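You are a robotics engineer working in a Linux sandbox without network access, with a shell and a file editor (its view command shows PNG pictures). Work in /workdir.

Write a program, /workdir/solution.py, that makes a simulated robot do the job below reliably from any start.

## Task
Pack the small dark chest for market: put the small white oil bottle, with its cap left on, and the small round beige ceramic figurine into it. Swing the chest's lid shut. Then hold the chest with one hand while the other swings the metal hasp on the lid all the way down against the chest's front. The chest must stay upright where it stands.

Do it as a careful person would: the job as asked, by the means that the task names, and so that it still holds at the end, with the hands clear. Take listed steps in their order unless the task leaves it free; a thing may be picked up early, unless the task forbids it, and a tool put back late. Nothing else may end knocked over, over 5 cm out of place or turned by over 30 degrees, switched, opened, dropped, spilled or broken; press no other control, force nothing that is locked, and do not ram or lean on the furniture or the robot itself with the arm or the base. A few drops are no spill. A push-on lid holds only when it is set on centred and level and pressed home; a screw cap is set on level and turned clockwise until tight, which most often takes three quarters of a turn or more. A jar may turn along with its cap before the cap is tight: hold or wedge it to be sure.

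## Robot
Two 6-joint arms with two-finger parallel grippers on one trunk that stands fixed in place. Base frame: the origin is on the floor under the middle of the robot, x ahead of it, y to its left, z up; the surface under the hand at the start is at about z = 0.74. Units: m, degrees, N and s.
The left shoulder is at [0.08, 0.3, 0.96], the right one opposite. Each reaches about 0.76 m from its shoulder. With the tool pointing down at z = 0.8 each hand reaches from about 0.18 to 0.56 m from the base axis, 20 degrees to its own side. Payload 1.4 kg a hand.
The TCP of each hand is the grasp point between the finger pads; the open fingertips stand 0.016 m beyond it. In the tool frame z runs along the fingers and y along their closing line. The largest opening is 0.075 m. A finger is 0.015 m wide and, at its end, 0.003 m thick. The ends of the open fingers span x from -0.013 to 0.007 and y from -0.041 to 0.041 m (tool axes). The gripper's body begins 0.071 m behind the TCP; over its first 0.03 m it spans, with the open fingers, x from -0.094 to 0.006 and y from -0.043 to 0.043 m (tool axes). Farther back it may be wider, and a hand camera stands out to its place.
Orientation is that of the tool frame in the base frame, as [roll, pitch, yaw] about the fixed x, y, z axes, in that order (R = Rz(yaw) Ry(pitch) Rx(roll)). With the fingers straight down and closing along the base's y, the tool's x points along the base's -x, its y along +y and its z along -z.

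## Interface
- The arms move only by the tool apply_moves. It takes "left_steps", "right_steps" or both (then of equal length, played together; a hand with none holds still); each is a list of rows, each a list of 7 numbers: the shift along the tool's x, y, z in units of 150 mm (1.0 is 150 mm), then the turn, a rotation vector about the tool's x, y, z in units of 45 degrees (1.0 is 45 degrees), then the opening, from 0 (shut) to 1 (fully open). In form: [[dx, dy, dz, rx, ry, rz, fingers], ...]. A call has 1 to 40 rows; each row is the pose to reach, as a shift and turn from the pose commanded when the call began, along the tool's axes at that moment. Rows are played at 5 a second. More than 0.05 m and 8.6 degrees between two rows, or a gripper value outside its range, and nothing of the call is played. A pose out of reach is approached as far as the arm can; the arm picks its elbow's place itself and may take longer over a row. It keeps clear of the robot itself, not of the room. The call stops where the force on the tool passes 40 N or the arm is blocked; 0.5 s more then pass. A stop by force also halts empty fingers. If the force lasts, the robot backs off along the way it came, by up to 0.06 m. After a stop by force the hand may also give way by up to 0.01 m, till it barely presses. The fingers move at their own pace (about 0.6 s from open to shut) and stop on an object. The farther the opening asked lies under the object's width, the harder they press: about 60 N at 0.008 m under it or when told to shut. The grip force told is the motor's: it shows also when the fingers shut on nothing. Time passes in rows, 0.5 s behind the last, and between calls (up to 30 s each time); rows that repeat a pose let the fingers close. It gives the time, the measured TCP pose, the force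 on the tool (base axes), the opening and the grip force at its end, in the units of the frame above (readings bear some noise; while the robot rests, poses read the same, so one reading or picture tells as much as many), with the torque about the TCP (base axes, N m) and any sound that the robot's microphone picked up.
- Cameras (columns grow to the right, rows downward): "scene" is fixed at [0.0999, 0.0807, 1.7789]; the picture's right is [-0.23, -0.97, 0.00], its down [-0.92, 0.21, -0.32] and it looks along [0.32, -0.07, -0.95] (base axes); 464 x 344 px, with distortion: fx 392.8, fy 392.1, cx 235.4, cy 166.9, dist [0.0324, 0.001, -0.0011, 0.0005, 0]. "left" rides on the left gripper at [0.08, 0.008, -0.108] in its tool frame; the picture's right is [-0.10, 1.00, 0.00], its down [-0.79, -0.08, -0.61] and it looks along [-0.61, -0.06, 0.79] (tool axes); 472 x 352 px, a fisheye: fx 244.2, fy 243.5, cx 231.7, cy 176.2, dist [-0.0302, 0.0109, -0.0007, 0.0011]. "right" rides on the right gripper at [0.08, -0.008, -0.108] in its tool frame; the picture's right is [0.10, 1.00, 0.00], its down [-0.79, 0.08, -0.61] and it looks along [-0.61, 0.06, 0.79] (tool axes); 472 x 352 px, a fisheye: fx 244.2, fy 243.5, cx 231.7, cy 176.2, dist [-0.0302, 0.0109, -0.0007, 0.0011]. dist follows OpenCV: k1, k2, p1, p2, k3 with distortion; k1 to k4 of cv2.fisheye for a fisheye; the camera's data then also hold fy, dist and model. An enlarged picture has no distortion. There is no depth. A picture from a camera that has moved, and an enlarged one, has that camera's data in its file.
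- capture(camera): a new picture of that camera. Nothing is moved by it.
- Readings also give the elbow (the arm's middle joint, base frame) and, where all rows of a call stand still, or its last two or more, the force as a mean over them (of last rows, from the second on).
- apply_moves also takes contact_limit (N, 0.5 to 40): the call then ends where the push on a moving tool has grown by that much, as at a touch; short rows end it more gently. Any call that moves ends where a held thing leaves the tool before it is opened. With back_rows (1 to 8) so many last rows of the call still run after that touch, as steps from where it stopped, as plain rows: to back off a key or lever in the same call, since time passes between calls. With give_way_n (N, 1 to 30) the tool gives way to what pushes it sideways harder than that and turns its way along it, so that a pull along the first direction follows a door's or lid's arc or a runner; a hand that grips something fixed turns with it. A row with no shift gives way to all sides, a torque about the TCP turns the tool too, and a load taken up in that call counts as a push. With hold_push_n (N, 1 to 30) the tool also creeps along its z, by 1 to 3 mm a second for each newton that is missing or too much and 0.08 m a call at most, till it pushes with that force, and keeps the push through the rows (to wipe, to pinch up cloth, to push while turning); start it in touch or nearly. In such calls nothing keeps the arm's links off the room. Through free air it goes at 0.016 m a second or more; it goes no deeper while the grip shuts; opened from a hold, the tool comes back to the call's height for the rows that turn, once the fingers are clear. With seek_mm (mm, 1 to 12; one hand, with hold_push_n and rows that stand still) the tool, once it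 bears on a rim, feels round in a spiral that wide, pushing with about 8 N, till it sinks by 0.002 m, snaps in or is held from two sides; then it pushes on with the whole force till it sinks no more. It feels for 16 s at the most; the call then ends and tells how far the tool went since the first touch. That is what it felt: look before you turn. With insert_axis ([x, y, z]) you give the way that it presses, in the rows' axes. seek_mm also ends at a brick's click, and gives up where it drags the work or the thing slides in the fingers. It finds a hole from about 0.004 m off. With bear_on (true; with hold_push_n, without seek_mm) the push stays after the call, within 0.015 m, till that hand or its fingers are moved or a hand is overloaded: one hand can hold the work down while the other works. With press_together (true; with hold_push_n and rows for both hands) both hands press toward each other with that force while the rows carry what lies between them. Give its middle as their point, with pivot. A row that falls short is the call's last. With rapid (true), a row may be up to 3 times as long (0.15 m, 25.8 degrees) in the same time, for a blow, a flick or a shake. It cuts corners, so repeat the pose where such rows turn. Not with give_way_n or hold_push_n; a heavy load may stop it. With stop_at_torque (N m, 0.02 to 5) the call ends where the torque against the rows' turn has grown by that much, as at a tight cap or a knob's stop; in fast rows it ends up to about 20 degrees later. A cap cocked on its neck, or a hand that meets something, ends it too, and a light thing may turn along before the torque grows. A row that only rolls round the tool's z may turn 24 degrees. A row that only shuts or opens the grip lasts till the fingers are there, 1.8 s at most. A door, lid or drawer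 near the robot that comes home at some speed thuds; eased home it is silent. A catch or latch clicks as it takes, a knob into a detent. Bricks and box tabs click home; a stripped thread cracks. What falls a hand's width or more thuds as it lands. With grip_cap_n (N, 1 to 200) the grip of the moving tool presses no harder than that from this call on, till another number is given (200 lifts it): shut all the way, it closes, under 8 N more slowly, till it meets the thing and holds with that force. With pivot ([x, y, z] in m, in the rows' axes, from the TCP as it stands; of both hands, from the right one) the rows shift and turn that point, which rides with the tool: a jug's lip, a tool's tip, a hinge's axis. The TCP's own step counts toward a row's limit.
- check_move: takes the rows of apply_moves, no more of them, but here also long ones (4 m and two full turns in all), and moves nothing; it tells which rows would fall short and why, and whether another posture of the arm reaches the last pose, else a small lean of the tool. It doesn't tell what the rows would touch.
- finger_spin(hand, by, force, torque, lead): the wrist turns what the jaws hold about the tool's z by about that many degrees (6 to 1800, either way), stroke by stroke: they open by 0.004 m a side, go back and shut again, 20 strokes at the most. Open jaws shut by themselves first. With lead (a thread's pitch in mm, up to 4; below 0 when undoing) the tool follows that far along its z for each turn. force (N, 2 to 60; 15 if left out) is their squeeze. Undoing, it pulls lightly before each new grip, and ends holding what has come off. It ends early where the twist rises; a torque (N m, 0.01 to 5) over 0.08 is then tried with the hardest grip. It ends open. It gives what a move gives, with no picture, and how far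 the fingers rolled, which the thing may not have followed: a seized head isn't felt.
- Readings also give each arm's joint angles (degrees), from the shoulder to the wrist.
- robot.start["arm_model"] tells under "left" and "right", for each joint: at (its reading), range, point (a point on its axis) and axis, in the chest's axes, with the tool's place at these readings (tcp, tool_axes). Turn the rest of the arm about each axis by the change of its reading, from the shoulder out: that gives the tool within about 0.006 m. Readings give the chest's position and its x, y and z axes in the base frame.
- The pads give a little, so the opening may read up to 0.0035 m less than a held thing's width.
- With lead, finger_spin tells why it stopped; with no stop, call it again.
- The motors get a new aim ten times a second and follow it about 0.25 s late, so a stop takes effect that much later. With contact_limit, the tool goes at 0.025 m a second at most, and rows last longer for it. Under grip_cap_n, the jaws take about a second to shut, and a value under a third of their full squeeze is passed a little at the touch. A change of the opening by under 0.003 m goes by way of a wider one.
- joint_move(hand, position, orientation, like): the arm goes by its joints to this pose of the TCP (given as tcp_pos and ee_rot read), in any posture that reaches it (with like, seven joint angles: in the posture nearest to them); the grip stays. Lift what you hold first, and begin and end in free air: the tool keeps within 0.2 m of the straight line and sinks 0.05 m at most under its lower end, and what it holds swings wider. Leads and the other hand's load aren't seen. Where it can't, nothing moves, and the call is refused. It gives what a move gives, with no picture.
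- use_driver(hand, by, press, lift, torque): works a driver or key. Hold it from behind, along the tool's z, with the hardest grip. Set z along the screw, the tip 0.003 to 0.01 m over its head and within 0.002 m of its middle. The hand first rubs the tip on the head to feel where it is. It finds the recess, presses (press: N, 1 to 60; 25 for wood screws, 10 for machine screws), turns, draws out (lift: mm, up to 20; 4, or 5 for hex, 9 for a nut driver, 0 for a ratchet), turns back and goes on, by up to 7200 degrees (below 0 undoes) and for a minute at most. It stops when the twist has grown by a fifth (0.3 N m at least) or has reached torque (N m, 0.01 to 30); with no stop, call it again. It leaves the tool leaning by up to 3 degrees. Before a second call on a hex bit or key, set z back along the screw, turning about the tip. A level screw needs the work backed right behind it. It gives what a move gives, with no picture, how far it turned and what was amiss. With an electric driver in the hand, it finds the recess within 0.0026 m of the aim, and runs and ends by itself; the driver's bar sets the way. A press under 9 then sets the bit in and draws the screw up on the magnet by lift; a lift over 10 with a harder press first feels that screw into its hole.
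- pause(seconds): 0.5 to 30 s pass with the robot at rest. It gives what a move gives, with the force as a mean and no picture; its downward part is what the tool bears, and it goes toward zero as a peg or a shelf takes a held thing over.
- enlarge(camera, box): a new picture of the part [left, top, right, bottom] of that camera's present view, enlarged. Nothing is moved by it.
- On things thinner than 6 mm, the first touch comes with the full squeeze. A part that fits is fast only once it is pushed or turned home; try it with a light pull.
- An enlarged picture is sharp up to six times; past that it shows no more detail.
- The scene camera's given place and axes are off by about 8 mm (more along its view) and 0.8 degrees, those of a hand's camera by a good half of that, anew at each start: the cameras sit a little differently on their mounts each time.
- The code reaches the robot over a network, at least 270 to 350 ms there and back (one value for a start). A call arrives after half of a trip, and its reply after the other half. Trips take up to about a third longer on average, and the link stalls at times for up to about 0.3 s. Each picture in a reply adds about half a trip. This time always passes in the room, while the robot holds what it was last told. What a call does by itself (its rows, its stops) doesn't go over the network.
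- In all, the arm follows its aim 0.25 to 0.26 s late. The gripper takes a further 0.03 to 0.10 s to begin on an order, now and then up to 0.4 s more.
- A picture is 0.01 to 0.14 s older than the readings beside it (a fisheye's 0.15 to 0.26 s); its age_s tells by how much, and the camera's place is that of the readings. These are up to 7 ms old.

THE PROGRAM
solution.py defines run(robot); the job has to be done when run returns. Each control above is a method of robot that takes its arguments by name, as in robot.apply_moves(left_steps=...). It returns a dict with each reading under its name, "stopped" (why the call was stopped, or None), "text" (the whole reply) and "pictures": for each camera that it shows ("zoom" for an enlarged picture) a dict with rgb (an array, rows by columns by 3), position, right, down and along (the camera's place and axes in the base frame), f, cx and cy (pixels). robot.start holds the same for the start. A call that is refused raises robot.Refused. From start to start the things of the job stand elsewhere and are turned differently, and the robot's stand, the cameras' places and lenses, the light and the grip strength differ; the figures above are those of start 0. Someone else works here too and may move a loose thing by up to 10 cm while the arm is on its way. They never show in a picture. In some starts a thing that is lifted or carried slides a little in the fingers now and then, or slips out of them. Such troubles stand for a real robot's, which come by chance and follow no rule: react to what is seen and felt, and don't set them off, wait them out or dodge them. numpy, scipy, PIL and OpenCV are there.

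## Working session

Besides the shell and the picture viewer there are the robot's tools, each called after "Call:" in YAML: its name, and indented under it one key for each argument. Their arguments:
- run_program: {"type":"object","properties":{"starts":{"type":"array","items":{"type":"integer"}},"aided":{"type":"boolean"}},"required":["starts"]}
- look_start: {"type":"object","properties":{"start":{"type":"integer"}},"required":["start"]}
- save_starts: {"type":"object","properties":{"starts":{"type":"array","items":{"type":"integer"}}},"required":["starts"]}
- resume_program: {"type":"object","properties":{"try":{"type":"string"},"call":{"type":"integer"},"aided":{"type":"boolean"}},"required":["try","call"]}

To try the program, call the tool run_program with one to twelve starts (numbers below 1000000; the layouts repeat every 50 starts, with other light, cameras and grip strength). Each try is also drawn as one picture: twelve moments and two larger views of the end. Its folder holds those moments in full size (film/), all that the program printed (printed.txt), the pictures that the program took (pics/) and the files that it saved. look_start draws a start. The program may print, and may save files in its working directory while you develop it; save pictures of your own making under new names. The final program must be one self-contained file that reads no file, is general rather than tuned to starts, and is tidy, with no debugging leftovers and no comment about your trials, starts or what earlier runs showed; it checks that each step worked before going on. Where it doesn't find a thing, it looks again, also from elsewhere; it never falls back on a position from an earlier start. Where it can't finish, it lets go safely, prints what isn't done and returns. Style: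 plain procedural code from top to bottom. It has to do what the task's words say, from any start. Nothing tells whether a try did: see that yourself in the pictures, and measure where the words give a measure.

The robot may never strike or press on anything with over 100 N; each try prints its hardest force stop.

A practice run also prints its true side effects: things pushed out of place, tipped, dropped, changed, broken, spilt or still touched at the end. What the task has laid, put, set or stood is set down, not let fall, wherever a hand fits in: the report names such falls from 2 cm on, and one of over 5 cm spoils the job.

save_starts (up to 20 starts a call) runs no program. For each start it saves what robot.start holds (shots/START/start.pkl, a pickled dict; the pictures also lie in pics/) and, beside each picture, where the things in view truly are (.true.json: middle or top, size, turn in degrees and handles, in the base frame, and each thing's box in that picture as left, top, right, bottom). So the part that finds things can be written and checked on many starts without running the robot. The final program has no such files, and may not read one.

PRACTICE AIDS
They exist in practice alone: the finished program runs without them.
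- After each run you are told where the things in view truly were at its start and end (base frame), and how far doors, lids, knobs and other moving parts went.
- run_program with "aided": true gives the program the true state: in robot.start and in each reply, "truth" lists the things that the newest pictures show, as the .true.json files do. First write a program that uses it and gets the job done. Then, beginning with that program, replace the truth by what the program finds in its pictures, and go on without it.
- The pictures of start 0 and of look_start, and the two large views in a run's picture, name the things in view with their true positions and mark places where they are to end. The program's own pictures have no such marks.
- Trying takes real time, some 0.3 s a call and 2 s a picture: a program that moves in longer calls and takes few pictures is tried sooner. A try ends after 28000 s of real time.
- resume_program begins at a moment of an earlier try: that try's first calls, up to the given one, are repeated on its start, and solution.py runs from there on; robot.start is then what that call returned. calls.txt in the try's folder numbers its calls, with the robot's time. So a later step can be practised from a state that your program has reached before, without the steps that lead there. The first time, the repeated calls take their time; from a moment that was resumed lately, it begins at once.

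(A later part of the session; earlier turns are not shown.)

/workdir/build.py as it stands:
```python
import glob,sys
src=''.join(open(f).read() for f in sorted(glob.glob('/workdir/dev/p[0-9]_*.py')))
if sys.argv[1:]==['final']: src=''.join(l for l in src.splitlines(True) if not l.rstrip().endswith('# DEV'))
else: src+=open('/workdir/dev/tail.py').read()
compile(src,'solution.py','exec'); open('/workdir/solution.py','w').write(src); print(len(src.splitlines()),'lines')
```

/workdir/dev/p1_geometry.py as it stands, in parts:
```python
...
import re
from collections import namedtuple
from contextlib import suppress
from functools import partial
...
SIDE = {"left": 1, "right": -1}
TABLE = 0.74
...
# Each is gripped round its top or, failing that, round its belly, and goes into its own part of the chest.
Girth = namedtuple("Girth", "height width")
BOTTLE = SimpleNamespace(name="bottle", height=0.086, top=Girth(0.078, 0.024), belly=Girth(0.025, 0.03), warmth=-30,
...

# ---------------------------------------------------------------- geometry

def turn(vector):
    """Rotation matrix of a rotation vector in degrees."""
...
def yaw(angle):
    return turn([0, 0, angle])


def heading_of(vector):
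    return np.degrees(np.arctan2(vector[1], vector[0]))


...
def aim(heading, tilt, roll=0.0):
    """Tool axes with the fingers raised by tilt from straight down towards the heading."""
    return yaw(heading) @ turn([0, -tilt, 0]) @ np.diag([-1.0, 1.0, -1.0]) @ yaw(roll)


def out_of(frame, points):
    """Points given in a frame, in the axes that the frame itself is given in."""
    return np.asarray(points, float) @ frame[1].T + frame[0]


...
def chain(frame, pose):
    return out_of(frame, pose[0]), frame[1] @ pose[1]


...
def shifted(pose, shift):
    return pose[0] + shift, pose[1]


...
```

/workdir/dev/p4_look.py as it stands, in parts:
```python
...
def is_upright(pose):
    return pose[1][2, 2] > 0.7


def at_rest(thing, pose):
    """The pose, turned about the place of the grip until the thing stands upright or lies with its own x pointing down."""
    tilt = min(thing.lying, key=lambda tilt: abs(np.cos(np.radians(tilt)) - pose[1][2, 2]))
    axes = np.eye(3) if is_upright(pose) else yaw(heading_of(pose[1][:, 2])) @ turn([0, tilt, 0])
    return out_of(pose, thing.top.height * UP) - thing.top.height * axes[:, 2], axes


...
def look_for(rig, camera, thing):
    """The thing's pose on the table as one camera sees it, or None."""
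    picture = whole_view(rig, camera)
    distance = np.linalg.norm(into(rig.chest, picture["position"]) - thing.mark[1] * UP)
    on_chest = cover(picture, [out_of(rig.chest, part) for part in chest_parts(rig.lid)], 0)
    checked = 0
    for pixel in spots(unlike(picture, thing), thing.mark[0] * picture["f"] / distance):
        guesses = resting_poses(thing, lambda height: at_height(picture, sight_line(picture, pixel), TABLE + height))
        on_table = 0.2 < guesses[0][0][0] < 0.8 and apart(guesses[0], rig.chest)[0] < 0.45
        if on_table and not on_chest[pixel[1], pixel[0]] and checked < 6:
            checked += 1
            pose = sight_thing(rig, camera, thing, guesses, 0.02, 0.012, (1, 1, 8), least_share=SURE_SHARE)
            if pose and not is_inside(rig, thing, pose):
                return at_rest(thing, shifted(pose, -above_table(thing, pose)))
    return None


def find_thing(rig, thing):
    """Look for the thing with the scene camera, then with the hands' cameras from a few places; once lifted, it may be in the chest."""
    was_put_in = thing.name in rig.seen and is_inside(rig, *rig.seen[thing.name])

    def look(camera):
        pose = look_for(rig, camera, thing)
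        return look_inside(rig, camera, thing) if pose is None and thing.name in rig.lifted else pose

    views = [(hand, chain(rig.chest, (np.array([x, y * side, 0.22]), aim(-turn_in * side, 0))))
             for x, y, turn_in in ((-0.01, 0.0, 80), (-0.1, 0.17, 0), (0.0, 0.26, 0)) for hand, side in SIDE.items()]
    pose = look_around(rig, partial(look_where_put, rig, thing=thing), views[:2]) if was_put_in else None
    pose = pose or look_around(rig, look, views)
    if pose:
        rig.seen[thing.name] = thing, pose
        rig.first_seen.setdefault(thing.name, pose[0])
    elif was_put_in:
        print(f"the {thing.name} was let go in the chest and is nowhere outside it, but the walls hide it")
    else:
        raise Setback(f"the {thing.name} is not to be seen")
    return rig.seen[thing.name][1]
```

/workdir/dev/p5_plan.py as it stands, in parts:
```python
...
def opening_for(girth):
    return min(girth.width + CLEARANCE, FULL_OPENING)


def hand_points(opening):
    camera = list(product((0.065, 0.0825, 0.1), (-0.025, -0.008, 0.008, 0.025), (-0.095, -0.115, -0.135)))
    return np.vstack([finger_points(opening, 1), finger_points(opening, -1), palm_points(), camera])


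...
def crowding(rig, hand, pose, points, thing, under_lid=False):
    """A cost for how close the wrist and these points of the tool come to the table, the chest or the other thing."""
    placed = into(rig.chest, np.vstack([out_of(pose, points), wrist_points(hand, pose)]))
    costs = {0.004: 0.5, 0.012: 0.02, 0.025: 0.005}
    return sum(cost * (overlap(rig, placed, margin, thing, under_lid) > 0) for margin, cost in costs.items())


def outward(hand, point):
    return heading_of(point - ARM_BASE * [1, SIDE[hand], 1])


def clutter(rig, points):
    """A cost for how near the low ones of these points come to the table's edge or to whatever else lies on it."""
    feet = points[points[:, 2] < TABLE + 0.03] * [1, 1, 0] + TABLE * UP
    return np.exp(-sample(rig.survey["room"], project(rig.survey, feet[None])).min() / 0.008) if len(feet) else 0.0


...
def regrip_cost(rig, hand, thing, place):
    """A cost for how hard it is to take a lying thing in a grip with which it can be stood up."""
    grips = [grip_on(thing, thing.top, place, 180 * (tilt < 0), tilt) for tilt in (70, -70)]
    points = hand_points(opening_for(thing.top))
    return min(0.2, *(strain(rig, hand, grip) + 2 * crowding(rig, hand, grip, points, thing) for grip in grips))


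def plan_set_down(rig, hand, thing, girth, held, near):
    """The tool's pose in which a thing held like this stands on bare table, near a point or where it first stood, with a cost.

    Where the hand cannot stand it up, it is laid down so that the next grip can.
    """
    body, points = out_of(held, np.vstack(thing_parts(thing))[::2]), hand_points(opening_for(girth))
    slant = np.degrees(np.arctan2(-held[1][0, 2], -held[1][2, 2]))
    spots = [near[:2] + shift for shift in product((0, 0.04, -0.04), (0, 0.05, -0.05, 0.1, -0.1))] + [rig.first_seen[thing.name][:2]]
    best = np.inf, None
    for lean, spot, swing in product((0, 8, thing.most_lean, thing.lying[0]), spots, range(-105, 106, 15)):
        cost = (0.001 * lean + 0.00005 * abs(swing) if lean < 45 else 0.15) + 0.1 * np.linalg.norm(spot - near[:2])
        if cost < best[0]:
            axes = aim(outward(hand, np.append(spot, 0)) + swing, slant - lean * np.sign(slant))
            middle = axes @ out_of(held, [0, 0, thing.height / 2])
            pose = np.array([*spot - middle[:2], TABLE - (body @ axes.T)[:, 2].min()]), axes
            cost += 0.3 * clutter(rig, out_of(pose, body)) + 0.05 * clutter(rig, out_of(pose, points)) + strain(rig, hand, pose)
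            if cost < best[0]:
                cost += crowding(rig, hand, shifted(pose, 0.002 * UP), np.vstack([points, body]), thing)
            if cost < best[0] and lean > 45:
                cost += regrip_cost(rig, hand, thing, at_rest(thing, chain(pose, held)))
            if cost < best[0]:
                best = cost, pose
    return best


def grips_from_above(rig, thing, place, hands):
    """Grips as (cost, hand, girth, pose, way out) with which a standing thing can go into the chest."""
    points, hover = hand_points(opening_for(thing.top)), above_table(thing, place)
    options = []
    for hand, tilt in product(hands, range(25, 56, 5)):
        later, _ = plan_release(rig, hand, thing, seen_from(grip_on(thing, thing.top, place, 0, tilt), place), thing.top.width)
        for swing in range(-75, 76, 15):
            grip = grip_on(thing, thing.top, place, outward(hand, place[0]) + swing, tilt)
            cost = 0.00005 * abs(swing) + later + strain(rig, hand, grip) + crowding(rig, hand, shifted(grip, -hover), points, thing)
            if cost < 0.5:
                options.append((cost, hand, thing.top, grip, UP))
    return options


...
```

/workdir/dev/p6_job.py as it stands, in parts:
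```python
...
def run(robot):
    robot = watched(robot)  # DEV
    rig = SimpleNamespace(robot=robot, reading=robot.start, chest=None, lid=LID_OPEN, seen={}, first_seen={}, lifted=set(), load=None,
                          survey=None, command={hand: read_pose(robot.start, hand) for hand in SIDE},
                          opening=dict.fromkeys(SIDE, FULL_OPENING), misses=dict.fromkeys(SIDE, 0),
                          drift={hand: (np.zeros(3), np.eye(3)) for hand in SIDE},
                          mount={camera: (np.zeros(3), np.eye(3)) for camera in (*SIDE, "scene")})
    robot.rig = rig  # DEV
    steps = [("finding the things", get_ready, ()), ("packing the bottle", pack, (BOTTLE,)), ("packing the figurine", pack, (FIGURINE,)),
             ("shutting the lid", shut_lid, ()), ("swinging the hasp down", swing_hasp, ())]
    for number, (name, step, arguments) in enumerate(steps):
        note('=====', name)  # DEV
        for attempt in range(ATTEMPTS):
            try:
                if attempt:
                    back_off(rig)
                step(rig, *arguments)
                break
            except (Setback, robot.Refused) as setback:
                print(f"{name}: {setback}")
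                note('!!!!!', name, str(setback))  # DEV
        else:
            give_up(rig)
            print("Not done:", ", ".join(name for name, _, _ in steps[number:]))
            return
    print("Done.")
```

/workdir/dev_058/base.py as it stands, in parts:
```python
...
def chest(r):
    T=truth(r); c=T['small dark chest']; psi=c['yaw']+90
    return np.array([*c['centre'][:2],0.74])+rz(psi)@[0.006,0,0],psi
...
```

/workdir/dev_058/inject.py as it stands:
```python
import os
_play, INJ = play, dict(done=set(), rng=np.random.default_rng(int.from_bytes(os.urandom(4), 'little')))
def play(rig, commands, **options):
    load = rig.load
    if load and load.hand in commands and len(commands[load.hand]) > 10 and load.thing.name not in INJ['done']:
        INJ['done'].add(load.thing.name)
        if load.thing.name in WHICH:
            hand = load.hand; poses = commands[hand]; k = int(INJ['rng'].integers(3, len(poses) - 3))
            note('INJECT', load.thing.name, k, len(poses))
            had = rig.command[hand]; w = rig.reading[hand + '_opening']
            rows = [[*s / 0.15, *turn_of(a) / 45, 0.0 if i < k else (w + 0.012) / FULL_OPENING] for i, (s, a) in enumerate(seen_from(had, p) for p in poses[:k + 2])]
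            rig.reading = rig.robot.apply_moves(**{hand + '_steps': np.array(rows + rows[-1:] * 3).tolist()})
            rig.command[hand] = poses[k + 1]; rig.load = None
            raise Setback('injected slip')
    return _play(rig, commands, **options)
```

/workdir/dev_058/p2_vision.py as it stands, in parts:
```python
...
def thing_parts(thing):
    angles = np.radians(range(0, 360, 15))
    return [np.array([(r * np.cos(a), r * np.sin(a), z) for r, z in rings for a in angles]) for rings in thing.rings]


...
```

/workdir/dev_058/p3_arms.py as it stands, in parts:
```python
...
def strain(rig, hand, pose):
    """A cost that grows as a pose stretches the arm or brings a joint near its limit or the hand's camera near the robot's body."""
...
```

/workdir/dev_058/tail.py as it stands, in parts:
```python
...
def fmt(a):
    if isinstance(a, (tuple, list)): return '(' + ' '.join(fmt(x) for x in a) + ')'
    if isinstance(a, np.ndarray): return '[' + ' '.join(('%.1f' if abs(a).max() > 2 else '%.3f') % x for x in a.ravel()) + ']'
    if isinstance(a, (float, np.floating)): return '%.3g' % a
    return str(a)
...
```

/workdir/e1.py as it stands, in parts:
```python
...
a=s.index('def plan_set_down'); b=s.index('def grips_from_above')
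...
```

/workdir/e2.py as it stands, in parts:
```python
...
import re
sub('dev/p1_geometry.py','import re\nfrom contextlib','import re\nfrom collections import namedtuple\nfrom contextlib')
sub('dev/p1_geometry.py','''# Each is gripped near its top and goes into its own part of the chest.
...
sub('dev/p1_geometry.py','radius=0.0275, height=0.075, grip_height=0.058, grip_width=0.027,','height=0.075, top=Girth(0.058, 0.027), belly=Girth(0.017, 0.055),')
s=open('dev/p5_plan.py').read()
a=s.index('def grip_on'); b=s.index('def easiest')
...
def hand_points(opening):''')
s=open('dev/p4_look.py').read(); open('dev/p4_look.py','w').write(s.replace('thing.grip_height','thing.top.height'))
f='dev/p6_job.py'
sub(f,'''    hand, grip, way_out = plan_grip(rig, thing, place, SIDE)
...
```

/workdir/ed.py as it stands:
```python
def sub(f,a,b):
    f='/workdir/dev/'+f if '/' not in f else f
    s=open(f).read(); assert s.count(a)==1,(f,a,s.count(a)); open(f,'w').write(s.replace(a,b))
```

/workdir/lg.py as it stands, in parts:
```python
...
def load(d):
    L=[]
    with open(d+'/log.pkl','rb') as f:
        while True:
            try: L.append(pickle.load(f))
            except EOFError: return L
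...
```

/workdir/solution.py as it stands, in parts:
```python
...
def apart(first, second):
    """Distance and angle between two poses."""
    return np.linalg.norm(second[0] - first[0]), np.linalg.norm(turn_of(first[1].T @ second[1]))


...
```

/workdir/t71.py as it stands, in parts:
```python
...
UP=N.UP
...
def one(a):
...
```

```bash
cd /workdir && cat > t72.py <<'E'
import sys; sys.argv=['','solution']
import t71; from t71 import *
_p=N.plan_set_down
def p(rig,hand,thing,girth,held,near):
    c,rel=_p(rig,hand,thing,girth,held,near); pl=N.chain(rel,held)
    print('   ',hand,'slant %.0f'%np.degrees(np.arctan2(-held[1][0, 2], -held[1][2, 2])),'cost %.3f'%c,pl[0][:2].round(3),pl[1][:,2].round(2),'clut %.2f %.2f strain %.3f'%(N.clutter(rig,N.out_of(pl,np.vstack(N.thing_parts(thing)))),N.clutter(rig,N.out_of(rel,N.hand_points(.05))),N.strain(rig,hand,rel)), 'regrip %.3f'%N.regrip_cost(rig,hand,thing,N.at_rest(thing,pl)))
    p.rig=rig
    return c,rel
N.plan_set_down=p
N.note=lambda *a: print(N.fmt(a))
print(one(('runs/057_start505',86))); print(p.rig.chest[0],N.heading_of(p.rig.chest[1][:,0]))
r=p.rig.survey; import cv2
cv2.imwrite('/tmp/a.png',np.hstack([r['rgb'][...,::-1],np.dstack([np.clip(r['room']*4000+(r['room']>0)*40,0,255).astype('uint8')]*3)]))
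E
python3 t72.py
```

```text
    left slant 130 cost 0.438 [0.558 0.203] [ 0.97  0.09 -0.21] clut 0.18 0.36 strain 0.001 regrip 0.200
(plan grip figurine left (0.058 0.027) 0.472 [-16.7 68.5 34.3 58.8 -13.2 -7.3] -53.4 22.6)
    left slant 130 cost 0.442 [0.558 0.203] [ 0.97  0.09 -0.21] clut 0.18 0.41 strain 0.001 regrip 0.200
    left slant 115 cost 0.520 [0.561 0.22 ] [-0.17  0.96 -0.21] clut 1.00 1.00 strain 0.013 regrip 0.001
    left slant 130 cost 0.384 [0.598 0.306] [ 0.98  0.01 -0.21] clut 0.01 0.00 strain 0.020 regrip 0.200
(plan grip figurine left (0.058 0.027) 0.384 [-10.6 61.3 50.3 41.3 7.3 -13.9] 5.07 28)
    left slant 130 cost 0.384 [0.598 0.306] [ 0.98  0.01 -0.21] clut 0.01 0.00 strain 0.020 regrip 0.200
    left slant 130 cost 0.373 [0.598 0.306] [ 0.98  0.01 -0.21] clut 0.01 0.00 strain 0.020 regrip 0.200
(plan grip figurine left (0.058 0.027) 0.393 [0.6 70.9 31.2 49.9 -0.0 0.0] 0.631 28)
    left slant 130 cost 0.373 [0.598 0.306] [ 0.98  0.01 -0.21] clut 0.01 0.00 strain 0.020 regrip 0.200
    left slant 130 cost 0.373 [0.598 0.306] [ 0.98  0.01 -0.21] clut 0.01 0.00 strain 0.020 regrip 0.200
(plan grip figurine left (0.058 0.027) 0.393 [0.6 70.9 31.2 49.9 -0.0 0.0] 0.631 28)
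    left slant 130 cost 0.373 [0.598 0.306] [ 0.98  0.01 -0.21] clut 0.01 0.00 strain 0.020 regrip 0.200
    left slant 130 cost 0.373 [0.598 0.306] [ 0.98  0.01 -0.21] clut 0.01 0.00 strain 0.020 regrip 0.200
(plan grip figurine left (0.058 0.027) 0.393 [0.6 70.9 31.2 49.9 -0.0 0.0] 0.631 28)
    left slant 130 cost 0.373 [0.598 0.306] [ 0.98  0.01 -0.21] clut 0.01 0.00 strain 0.020 regrip 0.200
('057_start505', 86, 'figurine', (array([ 21., 133.]), -20), 'lay lay lay lay lay', 6.424164291)
[ 0.4853823  -0.01179405  0.74      ] -6.624212003131461
```

View /tmp/a.png

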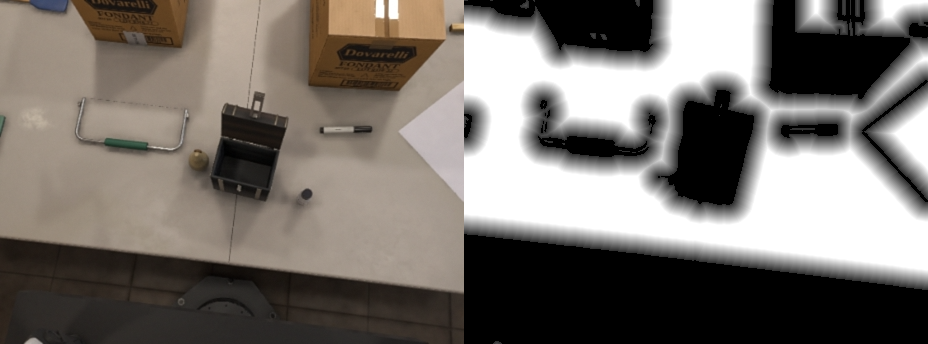

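```bash
cd /workdir && cat > e3.py <<'E'
from ed import sub
s=open('dev/p5_plan.py').read()
a=s.index('def plan_set_down'); b=s.index('def grips_from_above')
new='''def plan_set_down(rig, hand, thing, girth, held, near):
    """The tool's pose in which a thing held like this stands on bare table, as near a point as may be, with a cost.

    Where the hand cannot stand it up, it is laid down so that the next grip can.
    """
    body, points = out_of(held, np.vstack(thing_parts(thing))[::2]), hand_points(opening_for(girth))
    slant = np.degrees(np.arctan2(-held[1][0, 2], -held[1][2, 2]))
    spots = [np.array([x, y, TABLE]) for x, y in (near[:2], *product(np.arange(0.3, 0.63, 0.04), SIDE[hand] * np.arange(0.1, 0.43, 0.04)))]
    spots = sorted((0.1 * np.linalg.norm(spot - near) + clutter(rig, spot[None]), *spot) for spot in spots)[:32]
    best = np.inf, None
    for lean in (thing.lying[0], 0, 8, thing.most_lean):
        leaning = aim(0, slant - lean * np.sign(slant))
        foot = np.append((leaning @ out_of(held, thing.height / 2 * UP))[:2], (body @ leaning[2]).min())
        if lean < 45 and (points @ leaning[2]).min() < foot[2] - 0.002:
            continue
        for (cost, *spot), swing in product(spots, range(-105, 106, 15)):
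            cost += 0.001 * lean + 0.00005 * abs(swing) if lean < 45 else 0.15
            if cost < best[0]:
                pose = chain((spot, yaw(outward(hand, spot) + swing)), (-foot, leaning))
                cost += strain(rig, hand, pose)
            if cost < best[0]:
                cost += 0.3 * clutter(rig, out_of(pose, body)) + 0.05 * clutter(rig, out_of(pose, points))
                cost += crowding(rig, hand, shifted(pose, 0.002 * UP), np.vstack([points, body]), thing)
            if cost < best[0] and lean > 45:
                cost += regrip_cost(rig, hand, thing, at_rest(thing, chain(pose, held)))
            if cost < best[0]:
                best = cost, pose
    return best


'''.replace('(thing.lying[0], 0, 8, thing.most_lean)','(0, 8, thing.most_lean, thing.lying[0])')
open('dev/p5_plan.py','w').write(s[:a]+new+s[b:])
sub('dev/p4_look.py','''        rig.first_seen.setdefault(thing.name, pose[0])
''','')
sub('dev/p6_job.py','''seen={}, first_seen={}, lifted=set(), load=None,
                          survey=None, command=''','''seen={}, survey=None, lifted=set(), load=None,
                          command=''')
E
python3 e3.py && python3 build.py
export OMP_NUM_THREADS=1 OPENBLAS_NUM_THREADS=1; time timeout 570 python3 t71.py solution 130; python3 -c "
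import pickle
for r in pickle.load(open('/tmp/t71_solution.pkl','rb')):
    if r[4] not in('stand ok','lay stand ok','bellylay stand ok'): print(r[:5])
"
```

```text
1548 lines
101 stand ok
21 lay stand ok
7 bellylay stand ok
1 NOGRIP
time 3.963739214815384 9.228083639000005
('056_start452', 127, 'figurine', (array([ 56., 120.]), -160), 'NOGRIP')
real	4m30.491s
user	8m41.595s
sys	0m1.965s
```

```bash
cd /workdir && python3 - <<'E'
from ed import sub
sub('dev/p4_look.py','''        on_table = 0.2 < guesses[0][0][0] < 0.8 and apart(guesses[0], rig.chest)[0] < 0.45
''','''        x, y, _ = guesses[0][0]
        on_table = 0.2 < x < 0.8 and min(abs(y), apart(guesses[0], rig.chest)[0]) < 0.45
''')
E
cat > mkinj.py <<'E'
import os,sys
os.system('python3 build.py')
s=open('dev/inject.py').read().replace('integers(3, len(poses) - 3)','integers(3, 9)')
s+='''
WHICH = ['figurine'] + ['bottle'] * bool(INJ['rng'].random() < %s)
FORCE = {n for n in WHICH if INJ['rng'].random() < %s}
_gol = grips_on_lying
def grips_on_lying(rig, thing, place, hands, girth, tilts):
    return [] if thing.name in FORCE and girth is thing.top else _gol(rig, thing, place, hands, girth, tilts)
_pick = pick_up
def pick_up(rig, thing, place):
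    try: _pick(rig, thing, place)
    finally:
        if not is_upright(place): FORCE.discard(thing.name)
'''%tuple(sys.argv[1:3])
open('solution.py','a').write(s)
E
python3 mkinj.py 0.5 0.5
```

```text
1549 lines
```

Call:
run_program:
  starts: [95,505,452,517,411,91]
  aided: true

```text
start 95: the program crashed; ended at 8 s after 4 calls; force stops 0; side effects: none; picture: runs/062_start95/film.png
truly, at the start (base frame, m): cream hen figurine middle [0.432, 0.197, 0.777], turned 127.0 degrees; small dark chest middle [0.416, 0.075, 0.807], turned -90.0 degrees; small oil bottle middle [0.382, -0.095, 0.781], turned -90.0 degrees; chest lid middle [0.5, 0.075, 0.922], turned to 100.0 degrees (shut 0.0, open 100.0); chest hasp middle [0.522, 0.075, 1.0], turned to 120.0 degrees (shut 0.0, open 120.0); wire bow middle [0.598, 0.3, 0.75], turned -90.0 degrees; lid middle [0.382, -0.095, 0.818], turned -90.0 degrees; marker pen middle [0.58, -0.195, 0.749], turned -82.0 degrees; top wax paper sheet middle [0.664, -0.593, 0.741]; middle wax paper sheet middle [0.663, -0.595, 0.741]; bottom wax paper sheet middle [0.662, -0.597, 0.74]; second fondant slice middle [0.4, 0.735, 0.784], turned -90.0 degrees; front end fondant slice middle [0.36, 0.735, 0.784], turned -90.0 degrees; third fondant slice middle [0.44, 0.735, 0.784], turned -90.0 degrees
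truly, at the end (base frame, m): cream hen figurine middle [0.432, 0.197, 0.777], turned 127.0 degrees; small dark chest middle [0.416, 0.075, 0.807], turned -90.0 degrees; small oil bottle middle [0.382, -0.095, 0.781], turned -90.0 degrees; chest lid middle [0.5, 0.075, 0.922], turned to 100.0 degrees (shut 0.0, open 100.0); chest hasp middle [0.522, 0.075, 1.0], turned to 120.0 degrees (shut 0.0, open 120.0); front end fondant slice middle [0.36, 0.735, 0.784], turned -90.0 degrees; second fondant slice middle [0.4, 0.735, 0.784], turned -90.0 degrees; kitchen scale middle [0.39, -0.735, 0.749], turned -90.0 degrees; kitchen scale tare button middle [0.314, -0.79, 0.759], slid to -0.0 (shut 0.0, open 0.002); third fondant slice middle [0.44, 0.735, 0.784], turned -90.0 degrees; green plastic board middle [0.44, 0.735, 0.746], turned -90.0 degrees; rear end fondant slice middle [0.48, 0.735, 0.784], turned -90.0 degrees
truly, parts that move: chest lid turns from 0 (shut) to 100 (open) degrees: 100 at the start, 100 to 100 on the way, 100 at the end; chest hasp turns from 0 (shut) to 120 (open) degrees: 120 at the start, 120 to 120 on the way, 120 at the end; kitchen scale tare button slides from 0 (shut) to 2 (open) mm: -0 at the start, -0 to -0 on the way, -0 at the end
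Traceback (most recent call last):
  File "solution.py", line 1474, in run
    step(rig, *arguments)
    ~~~~^^^^^^^^^^^^^^^^^
  File "solution.py", line 1207, in get_ready
    find_thing(rig, thing)
    ~~~~~~~~~~^^^^^^^^^^^^
  File "solution.py", line 939, in find_thing
    pose = pose or look_around(rig, look, views)
                   ~~~~~~~~~~~^^^^^^^^^^^^^^^^^^
  File "solution.py", line 703, in look_around
    found = look("scene")
  File "solution.py", line 933, in look
    pose = look_for(rig, camera, thing)
  File "solution.py", line 922, in look_for
    pose = sight_thing(rig, camera, thing, guesses, 0.02, 0.012, (1, 1, 8), least_share=SURE_SHARE)
  File "solution.py", line 1508, in sight_thing
    pickle.dump((DEV.n + 1, a, k), open('sights.pkl', 'ab'))
    ~~~~~~~~~~~^^^^^^^^^^^^^^^^^^^^^^^^^^^^^^^^^^^^^^^^^^^^^
_pickle.PicklingError: Can't pickle <class '<run_path>.Girth'>: import of module '<run_path>' failed

start 505: the program crashed; ended at 7 s after 4 calls; force stops 0; side effects: none; picture: runs/062_start505/film.png
truly, at the start (base frame, m): cream hen figurine middle [0.52, 0.105, 0.777], turned 90.0 degrees; small dark chest middle [0.489, -0.015, 0.807], turned -97.0 degrees; small oil bottle middle [0.453, -0.17, 0.781], turned -90.0 degrees; chest lid middle [0.573, -0.026, 0.922], turned to 100.0 degrees (shut 0.0, open 100.0); chest hasp middle [0.594, -0.029, 1.0], turned to 120.0 degrees (shut 0.0, open 120.0); lid middle [0.453, -0.17, 0.818], turned -90.0 degrees; wire bow middle [0.598, 0.3, 0.75], turned -90.0 degrees; marker pen middle [0.651, -0.27, 0.749], turned -82.0 degrees; top wax paper sheet middle [0.664, -0.593, 0.741]; middle wax paper sheet middle [0.663, -0.595, 0.741]; bottom wax paper sheet middle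 [0.662, -0.597, 0.74]; second fondant slice middle [0.4, 0.735, 0.784], turned -90.0 degrees; front end fondant slice middle [0.36, 0.735, 0.784], turned -90.0 degrees; third fondant slice middle [0.44, 0.735, 0.784], turned -90.0 degrees
truly, at the end (base frame, m): cream hen figurine middle [0.52, 0.105, 0.777], turned 90.0 degrees; small dark chest middle [0.489, -0.015, 0.807], turned -97.0 degrees; small oil bottle middle [0.453, -0.17, 0.781], turned -90.0 degrees; chest lid middle [0.573, -0.026, 0.922], turned to 100.0 degrees (shut 0.0, open 100.0); chest hasp middle [0.594, -0.029, 1.0], turned to 120.0 degrees (shut 0.0, open 120.0); front end fondant slice middle [0.36, 0.735, 0.784], turned -90.0 degrees; second fondant slice middle [0.4, 0.735, 0.784], turned -90.0 degrees; kitchen scale middle [0.39, -0.735, 0.749], turned -90.0 degrees; third fondant slice middle [0.44, 0.735, 0.784], turned -90.0 degrees; green plastic board middle [0.44, 0.735, 0.746], turned -90.0 degrees; rear end fondant slice middle [0.48, 0.735, 0.784], turned -90.0 degrees; lid middle [0.453, -0.17, 0.818], turned -90.0 degrees
truly, parts that move: chest lid turns from 0 (shut) to 100 (open) degrees: 100 at the start, 100 to 100 on the way, 100 at the end; chest hasp turns from 0 (shut) to 120 (open) degrees: 120 at the start, 120 to 120 on the way, 120 at the end
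Traceback (most recent call last):
  File "solution.py", line 1474, in run
    step(rig, *arguments)
    ~~~~^^^^^^^^^^^^^^^^^
  File "solution.py", line 1207, in get_ready
    find_thing(rig, thing)
    ~~~~~~~~~~^^^^^^^^^^^^
  File "solution.py", line 939, in find_thing
    pose = pose or look_around(rig, look, views)
                   ~~~~~~~~~~~^^^^^^^^^^^^^^^^^^
  File "solution.py", line 703, in look_around
    found = look("scene")
  File "solution.py", line 933, in look
    pose = look_for(rig, camera, thing)
  File "solution.py", line 922, in look_for
    pose = sight_thing(rig, camera, thing, guesses, 0.02, 0.012, (1, 1, 8), least_share=SURE_SHARE)
  File "solution.py", line 1508, in sight_thing
    pickle.dump((DEV.n + 1, a, k), open('sights.pkl', 'ab'))
    ~~~~~~~~~~~^^^^^^^^^^^^^^^^^^^^^^^^^^^^^^^^^^^^^^^^^^^^^
_pickle.PicklingError: Can't pickle <class '<run_path>.Girth'>: import of module '<run_path>' failed

start 452: the program crashed; ended at 8 s after 4 calls; force stops 0; side effects: none; picture: runs/062_start452/film.png
truly, at the start (base frame, m): cream hen figurine middle [0.466, 0.138, 0.777], turned 156.0 degrees; small dark chest middle [0.405, -0.05, 0.807], turned -90.0 degrees; small oil bottle middle [0.371, -0.22, 0.781], turned -90.0 degrees; chest lid middle [0.489, -0.05, 0.922], turned to 100.0 degrees (shut 0.0, open 100.0); chest hasp middle [0.511, -0.05, 1.0], turned to 120.0 degrees (shut 0.0, open 120.0); lid middle [0.371, -0.22, 0.818], turned -90.0 degrees; marker pen middle [0.569, -0.32, 0.749], turned -82.0 degrees; wire bow middle [0.648, 0.25, 0.75], turned -90.0 degrees; front end fondant slice middle [0.41, 0.685, 0.784], turned -90.0 degrees; second fondant slice middle [0.45, 0.685, 0.784], turned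 -90.0 degrees; third fondant slice middle [0.49, 0.685, 0.784], turned -90.0 degrees; rear end fondant slice middle [0.53, 0.685, 0.784], turned -90.0 degrees; green plastic board middle [0.49, 0.685, 0.746], turned -90.0 degrees
truly, at the end (base frame, m): cream hen figurine middle [0.466, 0.138, 0.777], turned 156.0 degrees; small dark chest middle [0.405, -0.05, 0.807], turned -90.0 degrees; small oil bottle middle [0.371, -0.22, 0.781], turned -90.0 degrees; chest lid middle [0.489, -0.05, 0.922], turned to 100.0 degrees (shut 0.0, open 100.0); chest hasp middle [0.511, -0.05, 1.0], turned to 120.0 degrees (shut 0.0, open 120.0); front end fondant slice middle [0.41, 0.685, 0.784], turned -90.0 degrees; second fondant slice middle [0.45, 0.685, 0.784], turned -90.0 degrees; third fondant slice middle [0.49, 0.685, 0.784], turned -90.0 degrees; lid middle [0.371, -0.22, 0.818], turned -90.0 degrees; green plastic board middle [0.49, 0.685, 0.746], turned -90.0 degrees; rear end fondant slice middle [0.53, 0.685, 0.784], turned -90.0 degrees; kitchen scale middle [0.44, -0.785, 0.749], turned -90.0 degrees
truly, parts that move: chest lid turns from 0 (shut) to 100 (open) degrees: 100 at the start, 100 to 100 on the way, 100 at the end; chest hasp turns from 0 (shut) to 120 (open) degrees: 120 at the start, 120 to 120 on the way, 120 at the end; kitchen scale tare button slides from 0 (shut) to 2 (open) mm: -0 at the start, -0 to -0 on the way, -0 at the end
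Traceback (most recent call last):
  File "solution.py", line 1474, in run
    step(rig, *arguments)
    ~~~~^^^^^^^^^^^^^^^^^
  File "solution.py", line 1207, in get_ready
    find_thing(rig, thing)
    ~~~~~~~~~~^^^^^^^^^^^^
  File "solution.py", line 939, in find_thing
    pose = pose or look_around(rig, look, views)
                   ~~~~~~~~~~~^^^^^^^^^^^^^^^^^^
  File "solution.py", line 703, in look_around
    found = look("scene")
  File "solution.py", line 933, in look
    pose = look_for(rig, camera, thing)
  File "solution.py", line 922, in look_for
    pose = sight_thing(rig, camera, thing, guesses, 0.02, 0.012, (1, 1, 8), least_share=SURE_SHARE)
  File "solution.py", line 1508, in sight_thing
    pickle.dump((DEV.n + 1, a, k), open('sights.pkl', 'ab'))
    ~~~~~~~~~~~^^^^^^^^^^^^^^^^^^^^^^^^^^^^^^^^^^^^^^^^^^^^^
_pickle.PicklingError: Can't pickle <class '<run_path>.Girth'>: import of module '<run_path>' failed

start 517: the program crashed; ended at 8 s after 4 calls; force stops 0; side effects: none; picture: runs/062_start517/film.png
truly, at the start (base frame, m): cream hen figurine middle [0.513, 0.224, 0.777], turned 96.0 degrees; small dark chest middle [0.51, 0.026, 0.807], turned -98.0 degrees; small oil bottle middle [0.529, -0.12, 0.781], turned -90.0 degrees; chest lid middle [0.594, 0.014, 0.922], turned to 100.0 degrees (shut 0.0, open 100.0); chest hasp middle [0.615, 0.011, 1.0], turned to 120.0 degrees (shut 0.0, open 120.0); lid middle [0.529, -0.12, 0.818], turned -90.0 degrees; wire bow middle [0.648, 0.35, 0.75], turned -90.0 degrees; marker pen middle [0.727, -0.22, 0.749], turned -82.0 degrees; kitchen scale middle [0.44, -0.685, 0.749], turned -90.0 degrees; top wax paper sheet middle [0.714, -0.543, 0.741]; middle wax paper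 sheet middle [0.713, -0.545, 0.741]; bottom wax paper sheet middle [0.712, -0.547, 0.74]
truly, at the end (base frame, m): cream hen figurine middle [0.513, 0.224, 0.777], turned 96.0 degrees; small dark chest middle [0.51, 0.026, 0.807], turned -98.0 degrees; small oil bottle middle [0.529, -0.12, 0.781], turned -90.0 degrees; chest lid middle [0.594, 0.014, 0.922], turned to 100.0 degrees (shut 0.0, open 100.0); chest hasp middle [0.615, 0.011, 1.0], turned to 120.0 degrees (shut 0.0, open 120.0); kitchen scale tare button middle [0.364, -0.74, 0.759], slid to -0.0 (shut 0.0, open 0.002); kitchen scale middle [0.44, -0.685, 0.749], turned -90.0 degrees; front end fondant slice middle [0.41, 0.785, 0.784], turned -90.0 degrees; second fondant slice middle [0.45, 0.785, 0.784], turned -90.0 degrees; third fondant slice middle [0.49, 0.785, 0.784], turned -90.0 degrees; green plastic board middle [0.49, 0.785, 0.746], turned -90.0 degrees; rear end fondant slice middle [0.53, 0.785, 0.784], turned -90.0 degrees
truly, parts that move: chest lid turns from 0 (shut) to 100 (open) degrees: 100 at the start, 100 to 100 on the way, 100 at the end; chest hasp turns from 0 (shut) to 120 (open) degrees: 120 at the start, 120 to 120 on the way, 120 at the end; kitchen scale tare button slides from 0 (shut) to 2 (open) mm: -0 at the start, -0 to -0 on the way, -0 at the end
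Traceback (most recent call last):
  File "solution.py", line 1474, in run
    step(rig, *arguments)
    ~~~~^^^^^^^^^^^^^^^^^
  File "solution.py", line 1207, in get_ready
    find_thing(rig, thing)
    ~~~~~~~~~~^^^^^^^^^^^^
  File "solution.py", line 939, in find_thing
    pose = pose or look_around(rig, look, views)
                   ~~~~~~~~~~~^^^^^^^^^^^^^^^^^^
  File "solution.py", line 703, in look_around
    found = look("scene")
  File "solution.py", line 933, in look
    pose = look_for(rig, camera, thing)
  File "solution.py", line 922, in look_for
    pose = sight_thing(rig, camera, thing, guesses, 0.02, 0.012, (1, 1, 8), least_share=SURE_SHARE)
  File "solution.py", line 1508, in sight_thing
    pickle.dump((DEV.n + 1, a, k), open('sights.pkl', 'ab'))
    ~~~~~~~~~~~^^^^^^^^^^^^^^^^^^^^^^^^^^^^^^^^^^^^^^^^^^^^^
_pickle.PicklingError: Can't pickle <class '<run_path>.Girth'>: import of module '<run_path>' failed

start 411: the program crashed; ended at 8 s after 4 calls; force stops 0; side effects: none; picture: runs/062_start411/film.png
truly, at the start (base frame, m): cream hen figurine middle [0.489, 0.253, 0.777], turned -82.0 degrees; small dark chest middle [0.432, 0.05, 0.807], turned -90.0 degrees; small oil bottle middle [0.398, -0.12, 0.781], turned -90.0 degrees; chest lid middle [0.516, 0.05, 0.922], turned to 100.0 degrees (shut 0.0, open 100.0); chest hasp middle [0.538, 0.05, 1.0], turned to 120.0 degrees (shut 0.0, open 120.0); lid middle [0.398, -0.12, 0.818], turned -90.0 degrees; wire bow middle [0.648, 0.35, 0.75], turned -90.0 degrees; marker pen middle [0.596, -0.22, 0.749], turned -82.0 degrees; kitchen scale middle [0.44, -0.685, 0.749], turned -90.0 degrees; top wax paper sheet middle [0.714, -0.543, 0.741]; middle wax paper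 sheet middle [0.713, -0.545, 0.741]; bottom wax paper sheet middle [0.712, -0.547, 0.74]
truly, at the end (base frame, m): cream hen figurine middle [0.489, 0.253, 0.777], turned -82.0 degrees; small dark chest middle [0.432, 0.05, 0.807], turned -90.0 degrees; small oil bottle middle [0.398, -0.12, 0.781], turned -90.0 degrees; chest lid middle [0.516, 0.05, 0.922], turned to 100.0 degrees (shut 0.0, open 100.0); chest hasp middle [0.538, 0.05, 1.0], turned to 120.0 degrees (shut 0.0, open 120.0); kitchen scale middle [0.44, -0.685, 0.749], turned -90.0 degrees; front end fondant slice middle [0.41, 0.785, 0.784], turned -90.0 degrees; second fondant slice middle [0.45, 0.785, 0.784], turned -90.0 degrees; third fondant slice middle [0.49, 0.785, 0.784], turned -90.0 degrees; green plastic board middle [0.49, 0.785, 0.746], turned -90.0 degrees; rear end fondant slice middle [0.53, 0.785, 0.784], turned -90.0 degrees
truly, parts that move: chest lid turns from 0 (shut) to 100 (open) degrees: 100 at the start, 100 to 100 on the way, 100 at the end; chest hasp turns from 0 (shut) to 120 (open) degrees: 120 at the start, 120 to 120 on the way, 120 at the end; kitchen scale tare button slides from 0 (shut) to 2 (open) mm: -0 at the start, -0 to -0 on the way, -0 at the end
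Traceback (most recent call last):
  File "solution.py", line 1474, in run
    step(rig, *arguments)
    ~~~~^^^^^^^^^^^^^^^^^
  File "solution.py", line 1207, in get_ready
    find_thing(rig, thing)
    ~~~~~~~~~~^^^^^^^^^^^^
  File "solution.py", line 939, in find_thing
    pose = pose or look_around(rig, look, views)
                   ~~~~~~~~~~~^^^^^^^^^^^^^^^^^^
  File "solution.py", line 703, in look_around
    found = look("scene")
  File "solution.py", line 933, in look
    pose = look_for(rig, camera, thing)
  File "solution.py", line 922, in look_for
    pose = sight_thing(rig, camera, thing, guesses, 0.02, 0.012, (1, 1, 8), least_share=SURE_SHARE)
  File "solution.py", line 1508, in sight_thing
    pickle.dump((DEV.n + 1, a, k), open('sights.pkl', 'ab'))
    ~~~~~~~~~~~^^^^^^^^^^^^^^^^^^^^^^^^^^^^^^^^^^^^^^^^^^^^^
_pickle.PicklingError: Can't pickle <class '<run_path>.Girth'>: import of module '<run_path>' failed

start 91: the program crashed; ended at 8 s after 4 calls; force stops 0; side effects: none; picture: runs/062_start91/film.png
truly, at the start (base frame, m): cream hen figurine middle [0.428, 0.227, 0.777], turned 67.0 degrees; small dark chest middle [0.39, 0.071, 0.807], turned -90.0 degrees; small oil bottle middle [0.432, -0.053, 0.781], turned -90.0 degrees; chest lid middle [0.474, 0.071, 0.922], turned to 100.0 degrees (shut 0.0, open 100.0); chest hasp middle [0.496, 0.071, 1.0], turned to 120.0 degrees (shut 0.0, open 120.0); wire bow middle [0.648, 0.3, 0.75], turned -90.0 degrees; lid middle [0.432, -0.053, 0.818], turned -90.0 degrees; marker pen middle [0.63, -0.153, 0.749], turned -82.0 degrees; front end fondant slice middle [0.41, 0.735, 0.784], turned -90.0 degrees; second fondant slice middle [0.45, 0.735, 0.784], turned -90.0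 degrees
truly, at the end (base frame, m): cream hen figurine middle [0.428, 0.227, 0.777], turned 67.0 degrees; small dark chest middle [0.39, 0.071, 0.807], turned -90.0 degrees; small oil bottle middle [0.432, -0.053, 0.781], turned -90.0 degrees; chest lid middle [0.474, 0.071, 0.922], turned to 100.0 degrees (shut 0.0, open 100.0); chest hasp middle [0.496, 0.071, 1.0], turned to 120.0 degrees (shut 0.0, open 120.0); front end fondant slice middle [0.41, 0.735, 0.784], turned -90.0 degrees; second fondant slice middle [0.45, 0.735, 0.784], turned -90.0 degrees; kitchen scale middle [0.44, -0.735, 0.749], turned -90.0 degrees; third fondant slice middle [0.49, 0.735, 0.784], turned -90.0 degrees; green plastic board middle [0.49, 0.735, 0.746], turned -90.0 degrees; rear end fondant slice middle [0.53, 0.735, 0.784], turned -90.0 degrees
truly, parts that move: chest lid turns from 0 (shut) to 100 (open) degrees: 100 at the start, 100 to 100 on the way, 100 at the end; chest hasp turns from 0 (shut) to 120 (open) degrees: 120 at the start, 120 to 120 on the way, 120 at the end
Traceback (most recent call last):
  File "solution.py", line 1474, in run
    step(rig, *arguments)
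    ~~~~^^^^^^^^^^^^^^^^^
  File "solution.py", line 1207, in get_ready
    find_thing(rig, thing)
    ~~~~~~~~~~^^^^^^^^^^^^
  File "solution.py", line 939, in find_thing
    pose = pose or look_around(rig, look, views)
                   ~~~~~~~~~~~^^^^^^^^^^^^^^^^^^
  File "solution.py", line 703, in look_around
    found = look("scene")
  File "solution.py", line 933, in look
    pose = look_for(rig, camera, thing)
  File "solution.py", line 922, in look_for
    pose = sight_thing(rig, camera, thing, guesses, 0.02, 0.012, (1, 1, 8), least_share=SURE_SHARE)
  File "solution.py", line 1508, in sight_thing
    pickle.dump((DEV.n + 1, a, k), open('sights.pkl', 'ab'))
    ~~~~~~~~~~~^^^^^^^^^^^^^^^^^^^^^^^^^^^^^^^^^^^^^^^^^^^^^
_pickle.PicklingError: Can't pickle <class '<run_path>.Girth'>: import of module '<run_path>' failed
```

```bash
cd /workdir && rm -rf runs/062_* && python3 - <<'E'
from ed import sub
f='dev/p1_geometry.py'
sub(f,'from collections import namedtuple\n','')
s=open(f).read()
a=s.index('Girth = named'); b=s.index('\n\n# ------',a)
s=s[:a]+'''BOTTLE = SimpleNamespace(name="bottle", height=0.086, lying=(90,), most_lean=12, spot=np.array([0.016, -0.039]),
                         top=SimpleNamespace(height=0.078, width=0.024), belly=SimpleNamespace(height=0.025, width=0.03),
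                         warmth=-30, shade=2.0, mark=(0.014, 0.078), creases=[(0.0115, 0.0655, -1), (0.0118, 0.0855, 1)],
                         rings=[[(0.0137, 0.0), (0.015, 0.002), (0.015, 0.0513), (0.0076, 0.0655)],
                                [(0.0115, 0.0655), (0.012, 0.07), (0.012, 0.085), (0.011, 0.086)]])
FIGURINE = SimpleNamespace(name="figurine", height=0.075, lying=(102, 112), most_lean=20, spot=np.array([0.006, 0.012]),
                           top=SimpleNamespace(height=0.058, width=0.027), belly=SimpleNamespace(height=0.017, width=0.055),
                           warmth=14, shade=0.7, mark=(0.026, 0.025), creases=[],
                           rings=[[(0.022, 0.0), (0.0275, 0.015), (0.0235, 0.0338), (0.0093, 0.0472)],
                                  [(0.0093, 0.0472), (0.0138, 0.0584), (0.0041, 0.075)]])
'''+s[b:]
open(f,'w').write(s)
sub('dev/p5_plan.py','np.arange(0.1, 0.43, 0.04)','np.arange(0.08, 0.37, 0.04)')
sub('dev/p5_plan.py','''    spots = [np.array([x, y, TABLE]) for x, y in (near[:2], *product(np.arange(0.3, 0.63, 0.04), SIDE[hand] * np.arange(0.08, 0.37, 0.04)))]
    spots = sorted((0.1 * np.linalg.norm(spot - near) + clutter(rig, spot[None]), *spot) for spot in spots)[:32]
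''','''    grid = product(np.arange(0.3, 0.63, 0.04), SIDE[hand] * np.arange(0.08, 0.37, 0.04))
    spots = np.array([(x, y, TABLE) for x, y in (near[:2], *grid)])
    spots = sorted((0.1 * np.linalg.norm(spot - spots[0]) + clutter(rig, spot[None]), *spot) for spot in spots)[:32]
''')
E
python3 mkinj.py 1 1; cat > nt.sh <<'E'
for r in "$@"; do echo "== $r"; sed -n '/===== packing the bot/,/===== shut/p' $r/notes.txt | awk '/TRUTH/{t=$0} /plan grip/{if(c++%2==0){print t; print}} /gripped|set down|STOP|SOUND|!!!|INJ/{print} END{print t}' | sed 's/  */ /g; s/namespace//' | cut -c1-150; done
E
```

```text
1548 lines
```

Call:
run_program:
  starts: [95]
  aided: true

```text
start 95: the program ran to its end; ended at 299 s after 157 calls; force stops 0; side effects: vial is still touched; vial/cap was dropped, not set down; picture: runs/063_start95/film.png
truly, at the start (base frame, m): cream hen figurine middle [0.432, 0.197, 0.777], turned 127.0 degrees; small dark chest middle [0.416, 0.075, 0.807], turned -90.0 degrees; small oil bottle middle [0.382, -0.095, 0.781], turned -90.0 degrees; chest lid middle [0.5, 0.075, 0.922], turned to 100.0 degrees (shut 0.0, open 100.0); chest hasp middle [0.522, 0.075, 1.0], turned to 120.0 degrees (shut 0.0, open 120.0); wire bow middle [0.598, 0.3, 0.75], turned -90.0 degrees; lid middle [0.382, -0.095, 0.818], turned -90.0 degrees; marker pen middle [0.58, -0.195, 0.749], turned -82.0 degrees; top wax paper sheet middle [0.664, -0.593, 0.741]; middle wax paper sheet middle [0.663, -0.595, 0.741]; bottom wax paper sheet middle [0.662, -0.597, 0.74]; second fondant slice middle [0.4, 0.735, 0.784], turned -90.0 degrees; front end fondant slice middle [0.36, 0.735, 0.784], turned -90.0 degrees; third fondant slice middle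 [0.44, 0.735, 0.784], turned -90.0 degrees
truly, at the end (base frame, m): cream hen figurine middle [0.432, 0.197, 0.777], turned 127.0 degrees; small dark chest middle [0.416, 0.075, 0.807], turned -90.0 degrees; small oil bottle middle [0.496, -0.236, 0.964], turned -171.0 degrees; chest lid middle [0.5, 0.075, 0.922], turned to 100.0 degrees (shut 0.0, open 100.0); chest hasp middle [0.522, 0.075, 1.0], turned to 120.0 degrees (shut 0.0, open 120.0); lid middle [0.502, -0.273, 0.963], turned -171.0 degrees; marker pen middle [0.58, -0.195, 0.749], turned -82.0 degrees; opened carton front flap middle [0.838, -0.283, 0.985], turned to -0.0 degrees (shut 0.0, open 150.0); green plastic board middle [0.44, 0.735, 0.746], turned -90.0 degrees; opened carton left flap middle [0.868, -0.219, 0.989], turned to -0.0 degrees (shut 0.0, open 150.0)
truly, parts that move: chest lid turns from 0 (shut) to 100 (open) degrees: 100 at the start, 100 to 100 on the way, 100 at the end; chest hasp turns from 0 (shut) to 120 (open) degrees: 120 at the start, 120 to 120 on the way, 120 at the end; opened carton front flap turns from 0 (shut) to 150 (open) degrees: -0 at the start, -0 to -0 on the way, -0 at the end; opened carton left flap turns from 0 (shut) to 150 (open) degrees: -0 at the start, -0 to -0 on the way, -0 at the end
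packing the bottle: injected slip
packing the bottle: the right hand does not get to where it is sent
packing the bottle: the right hand does not get to where it is sent
packing the bottle: the right hand does not get to where it is sent
packing the bottle: the right hand does not get to where it is sent
packing the bottle: the right hand does not get to where it is sent
packing the bottle: the right hand does not get to where it is sent
packing the bottle: the right hand does not get to where it is sent
packing the bottle: the right hand does not get to where it is sent
packing the bottle: the right hand does not get to where it is sent
letting go: the right hand does not get to where it is sent
Not done: packing the bottle, packing the figurine, shutting the lid, swinging the hasp down
```

```bash
cd /workdir && bash nt.sh $(ls -d runs/*_start95 | tail -1)
```

```text
== runs/063_start95

11 t3 plan grip bottle left (height=0.078, width=0.024) 0.00786 [-51.3 48.7 59.0 47.3 -0.0 0.0] -51.3 25
22 t40 gripped 0.0226 [31.8 0.4 73.0] [-0.460 -0.008 -0.888]
24 t43 INJECT bottle 6 22
25 t47 SOUND heard: thud
25 t47 !!!!! packing the bottle injected slip
25 t47 TRUTH bottle [5.0 -266.0 15.0] tilt 90
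34 t56 plan grip bottle right (height=0.025, width=0.03) 0.162 [14.8 39.4 89.8 49.5 -9.9 82.2] -67.5 10
44 t84 gripped 0.0282 [21.5 -2.6 1.6] [-0.985 0.029 0.172]
49 t90 set down 0.161 [494.8 -197.3 755.0] [0.121 -0.993 0.000] [9.3 50.2 68.8 61.2 -10.6 91.5]
54 t102 !!!!! packing the bottle the right hand does not get to where it is sent
60 t112 set down 0.161 [494.7 -197.3 755.0] [0.123 -0.992 0.000] [9.3 50.3 68.8 61.2 -10.7 91.5]
66 t124 !!!!! packing the bottle the right hand does not get to where it is sent
72 t134 set down 0.161 [494.6 -197.3 755.0] [0.125 -0.992 0.000] [9.3 50.3 68.9 61.1 -10.9 91.6]
77 t146 !!!!! packing the bottle the right hand does not get to where it is sent
83 t156 set down 0.161 [494.5 -197.4 755.0] [0.127 -0.992 0.000] [9.4 50.4 68.7 61.3 -10.9 91.6]
88 t167 !!!!! packing the bottle the right hand does not get to where it is sent
94 t176 set down 0.161 [494.5 -197.4 755.0] [0.129 -0.992 0.000] [9.4 50.4 68.6 61.4 -10.9 91.7]
99 t188 !!!!! packing the bottle the right hand does not get to where it is sent
105 t198 set down 0.161 [494.5 -197.4 755.0] [0.129 -0.992 -0.000] [9.4 50.4 68.8 61.2 -11.1 91.7]
110 t209 !!!!! packing the bottle the right hand does not get to where it is sent
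116 t219 set down 0.161 [494.4 -197.4 755.0] [0.131 -0.991 0.000] [9.4 50.3 68.7 61.3 -10.8 91.6]
121 t230 !!!!! packing the bottle the right hand does not get to where it is sent
127 t240 set down 0.161 [494.4 -197.4 755.0] [0.131 -0.991 0.000] [9.4 50.3 68.7 61.2 -11.0 91.7]
132 t251 !!!!! packing the bottle the right hand does not get to where it is sent
138 t261 set down 0.161 [494.4 -197.4 755.0] [0.131 -0.991 0.000] [9.4 50.3 68.7 61.3 -11.1 91.7]
143 t272 !!!!! packing the bottle the right hand does not get to where it is sent
149 t282 set down 0.161 [494.4 -197.4 755.0] [0.131 -0.991 0.000] [9.4 50.3 68.8 61.2 -11.0 91.7]
157 t299 TRUTH bottle [74.0 -311.0 224.0] tilt 90
```

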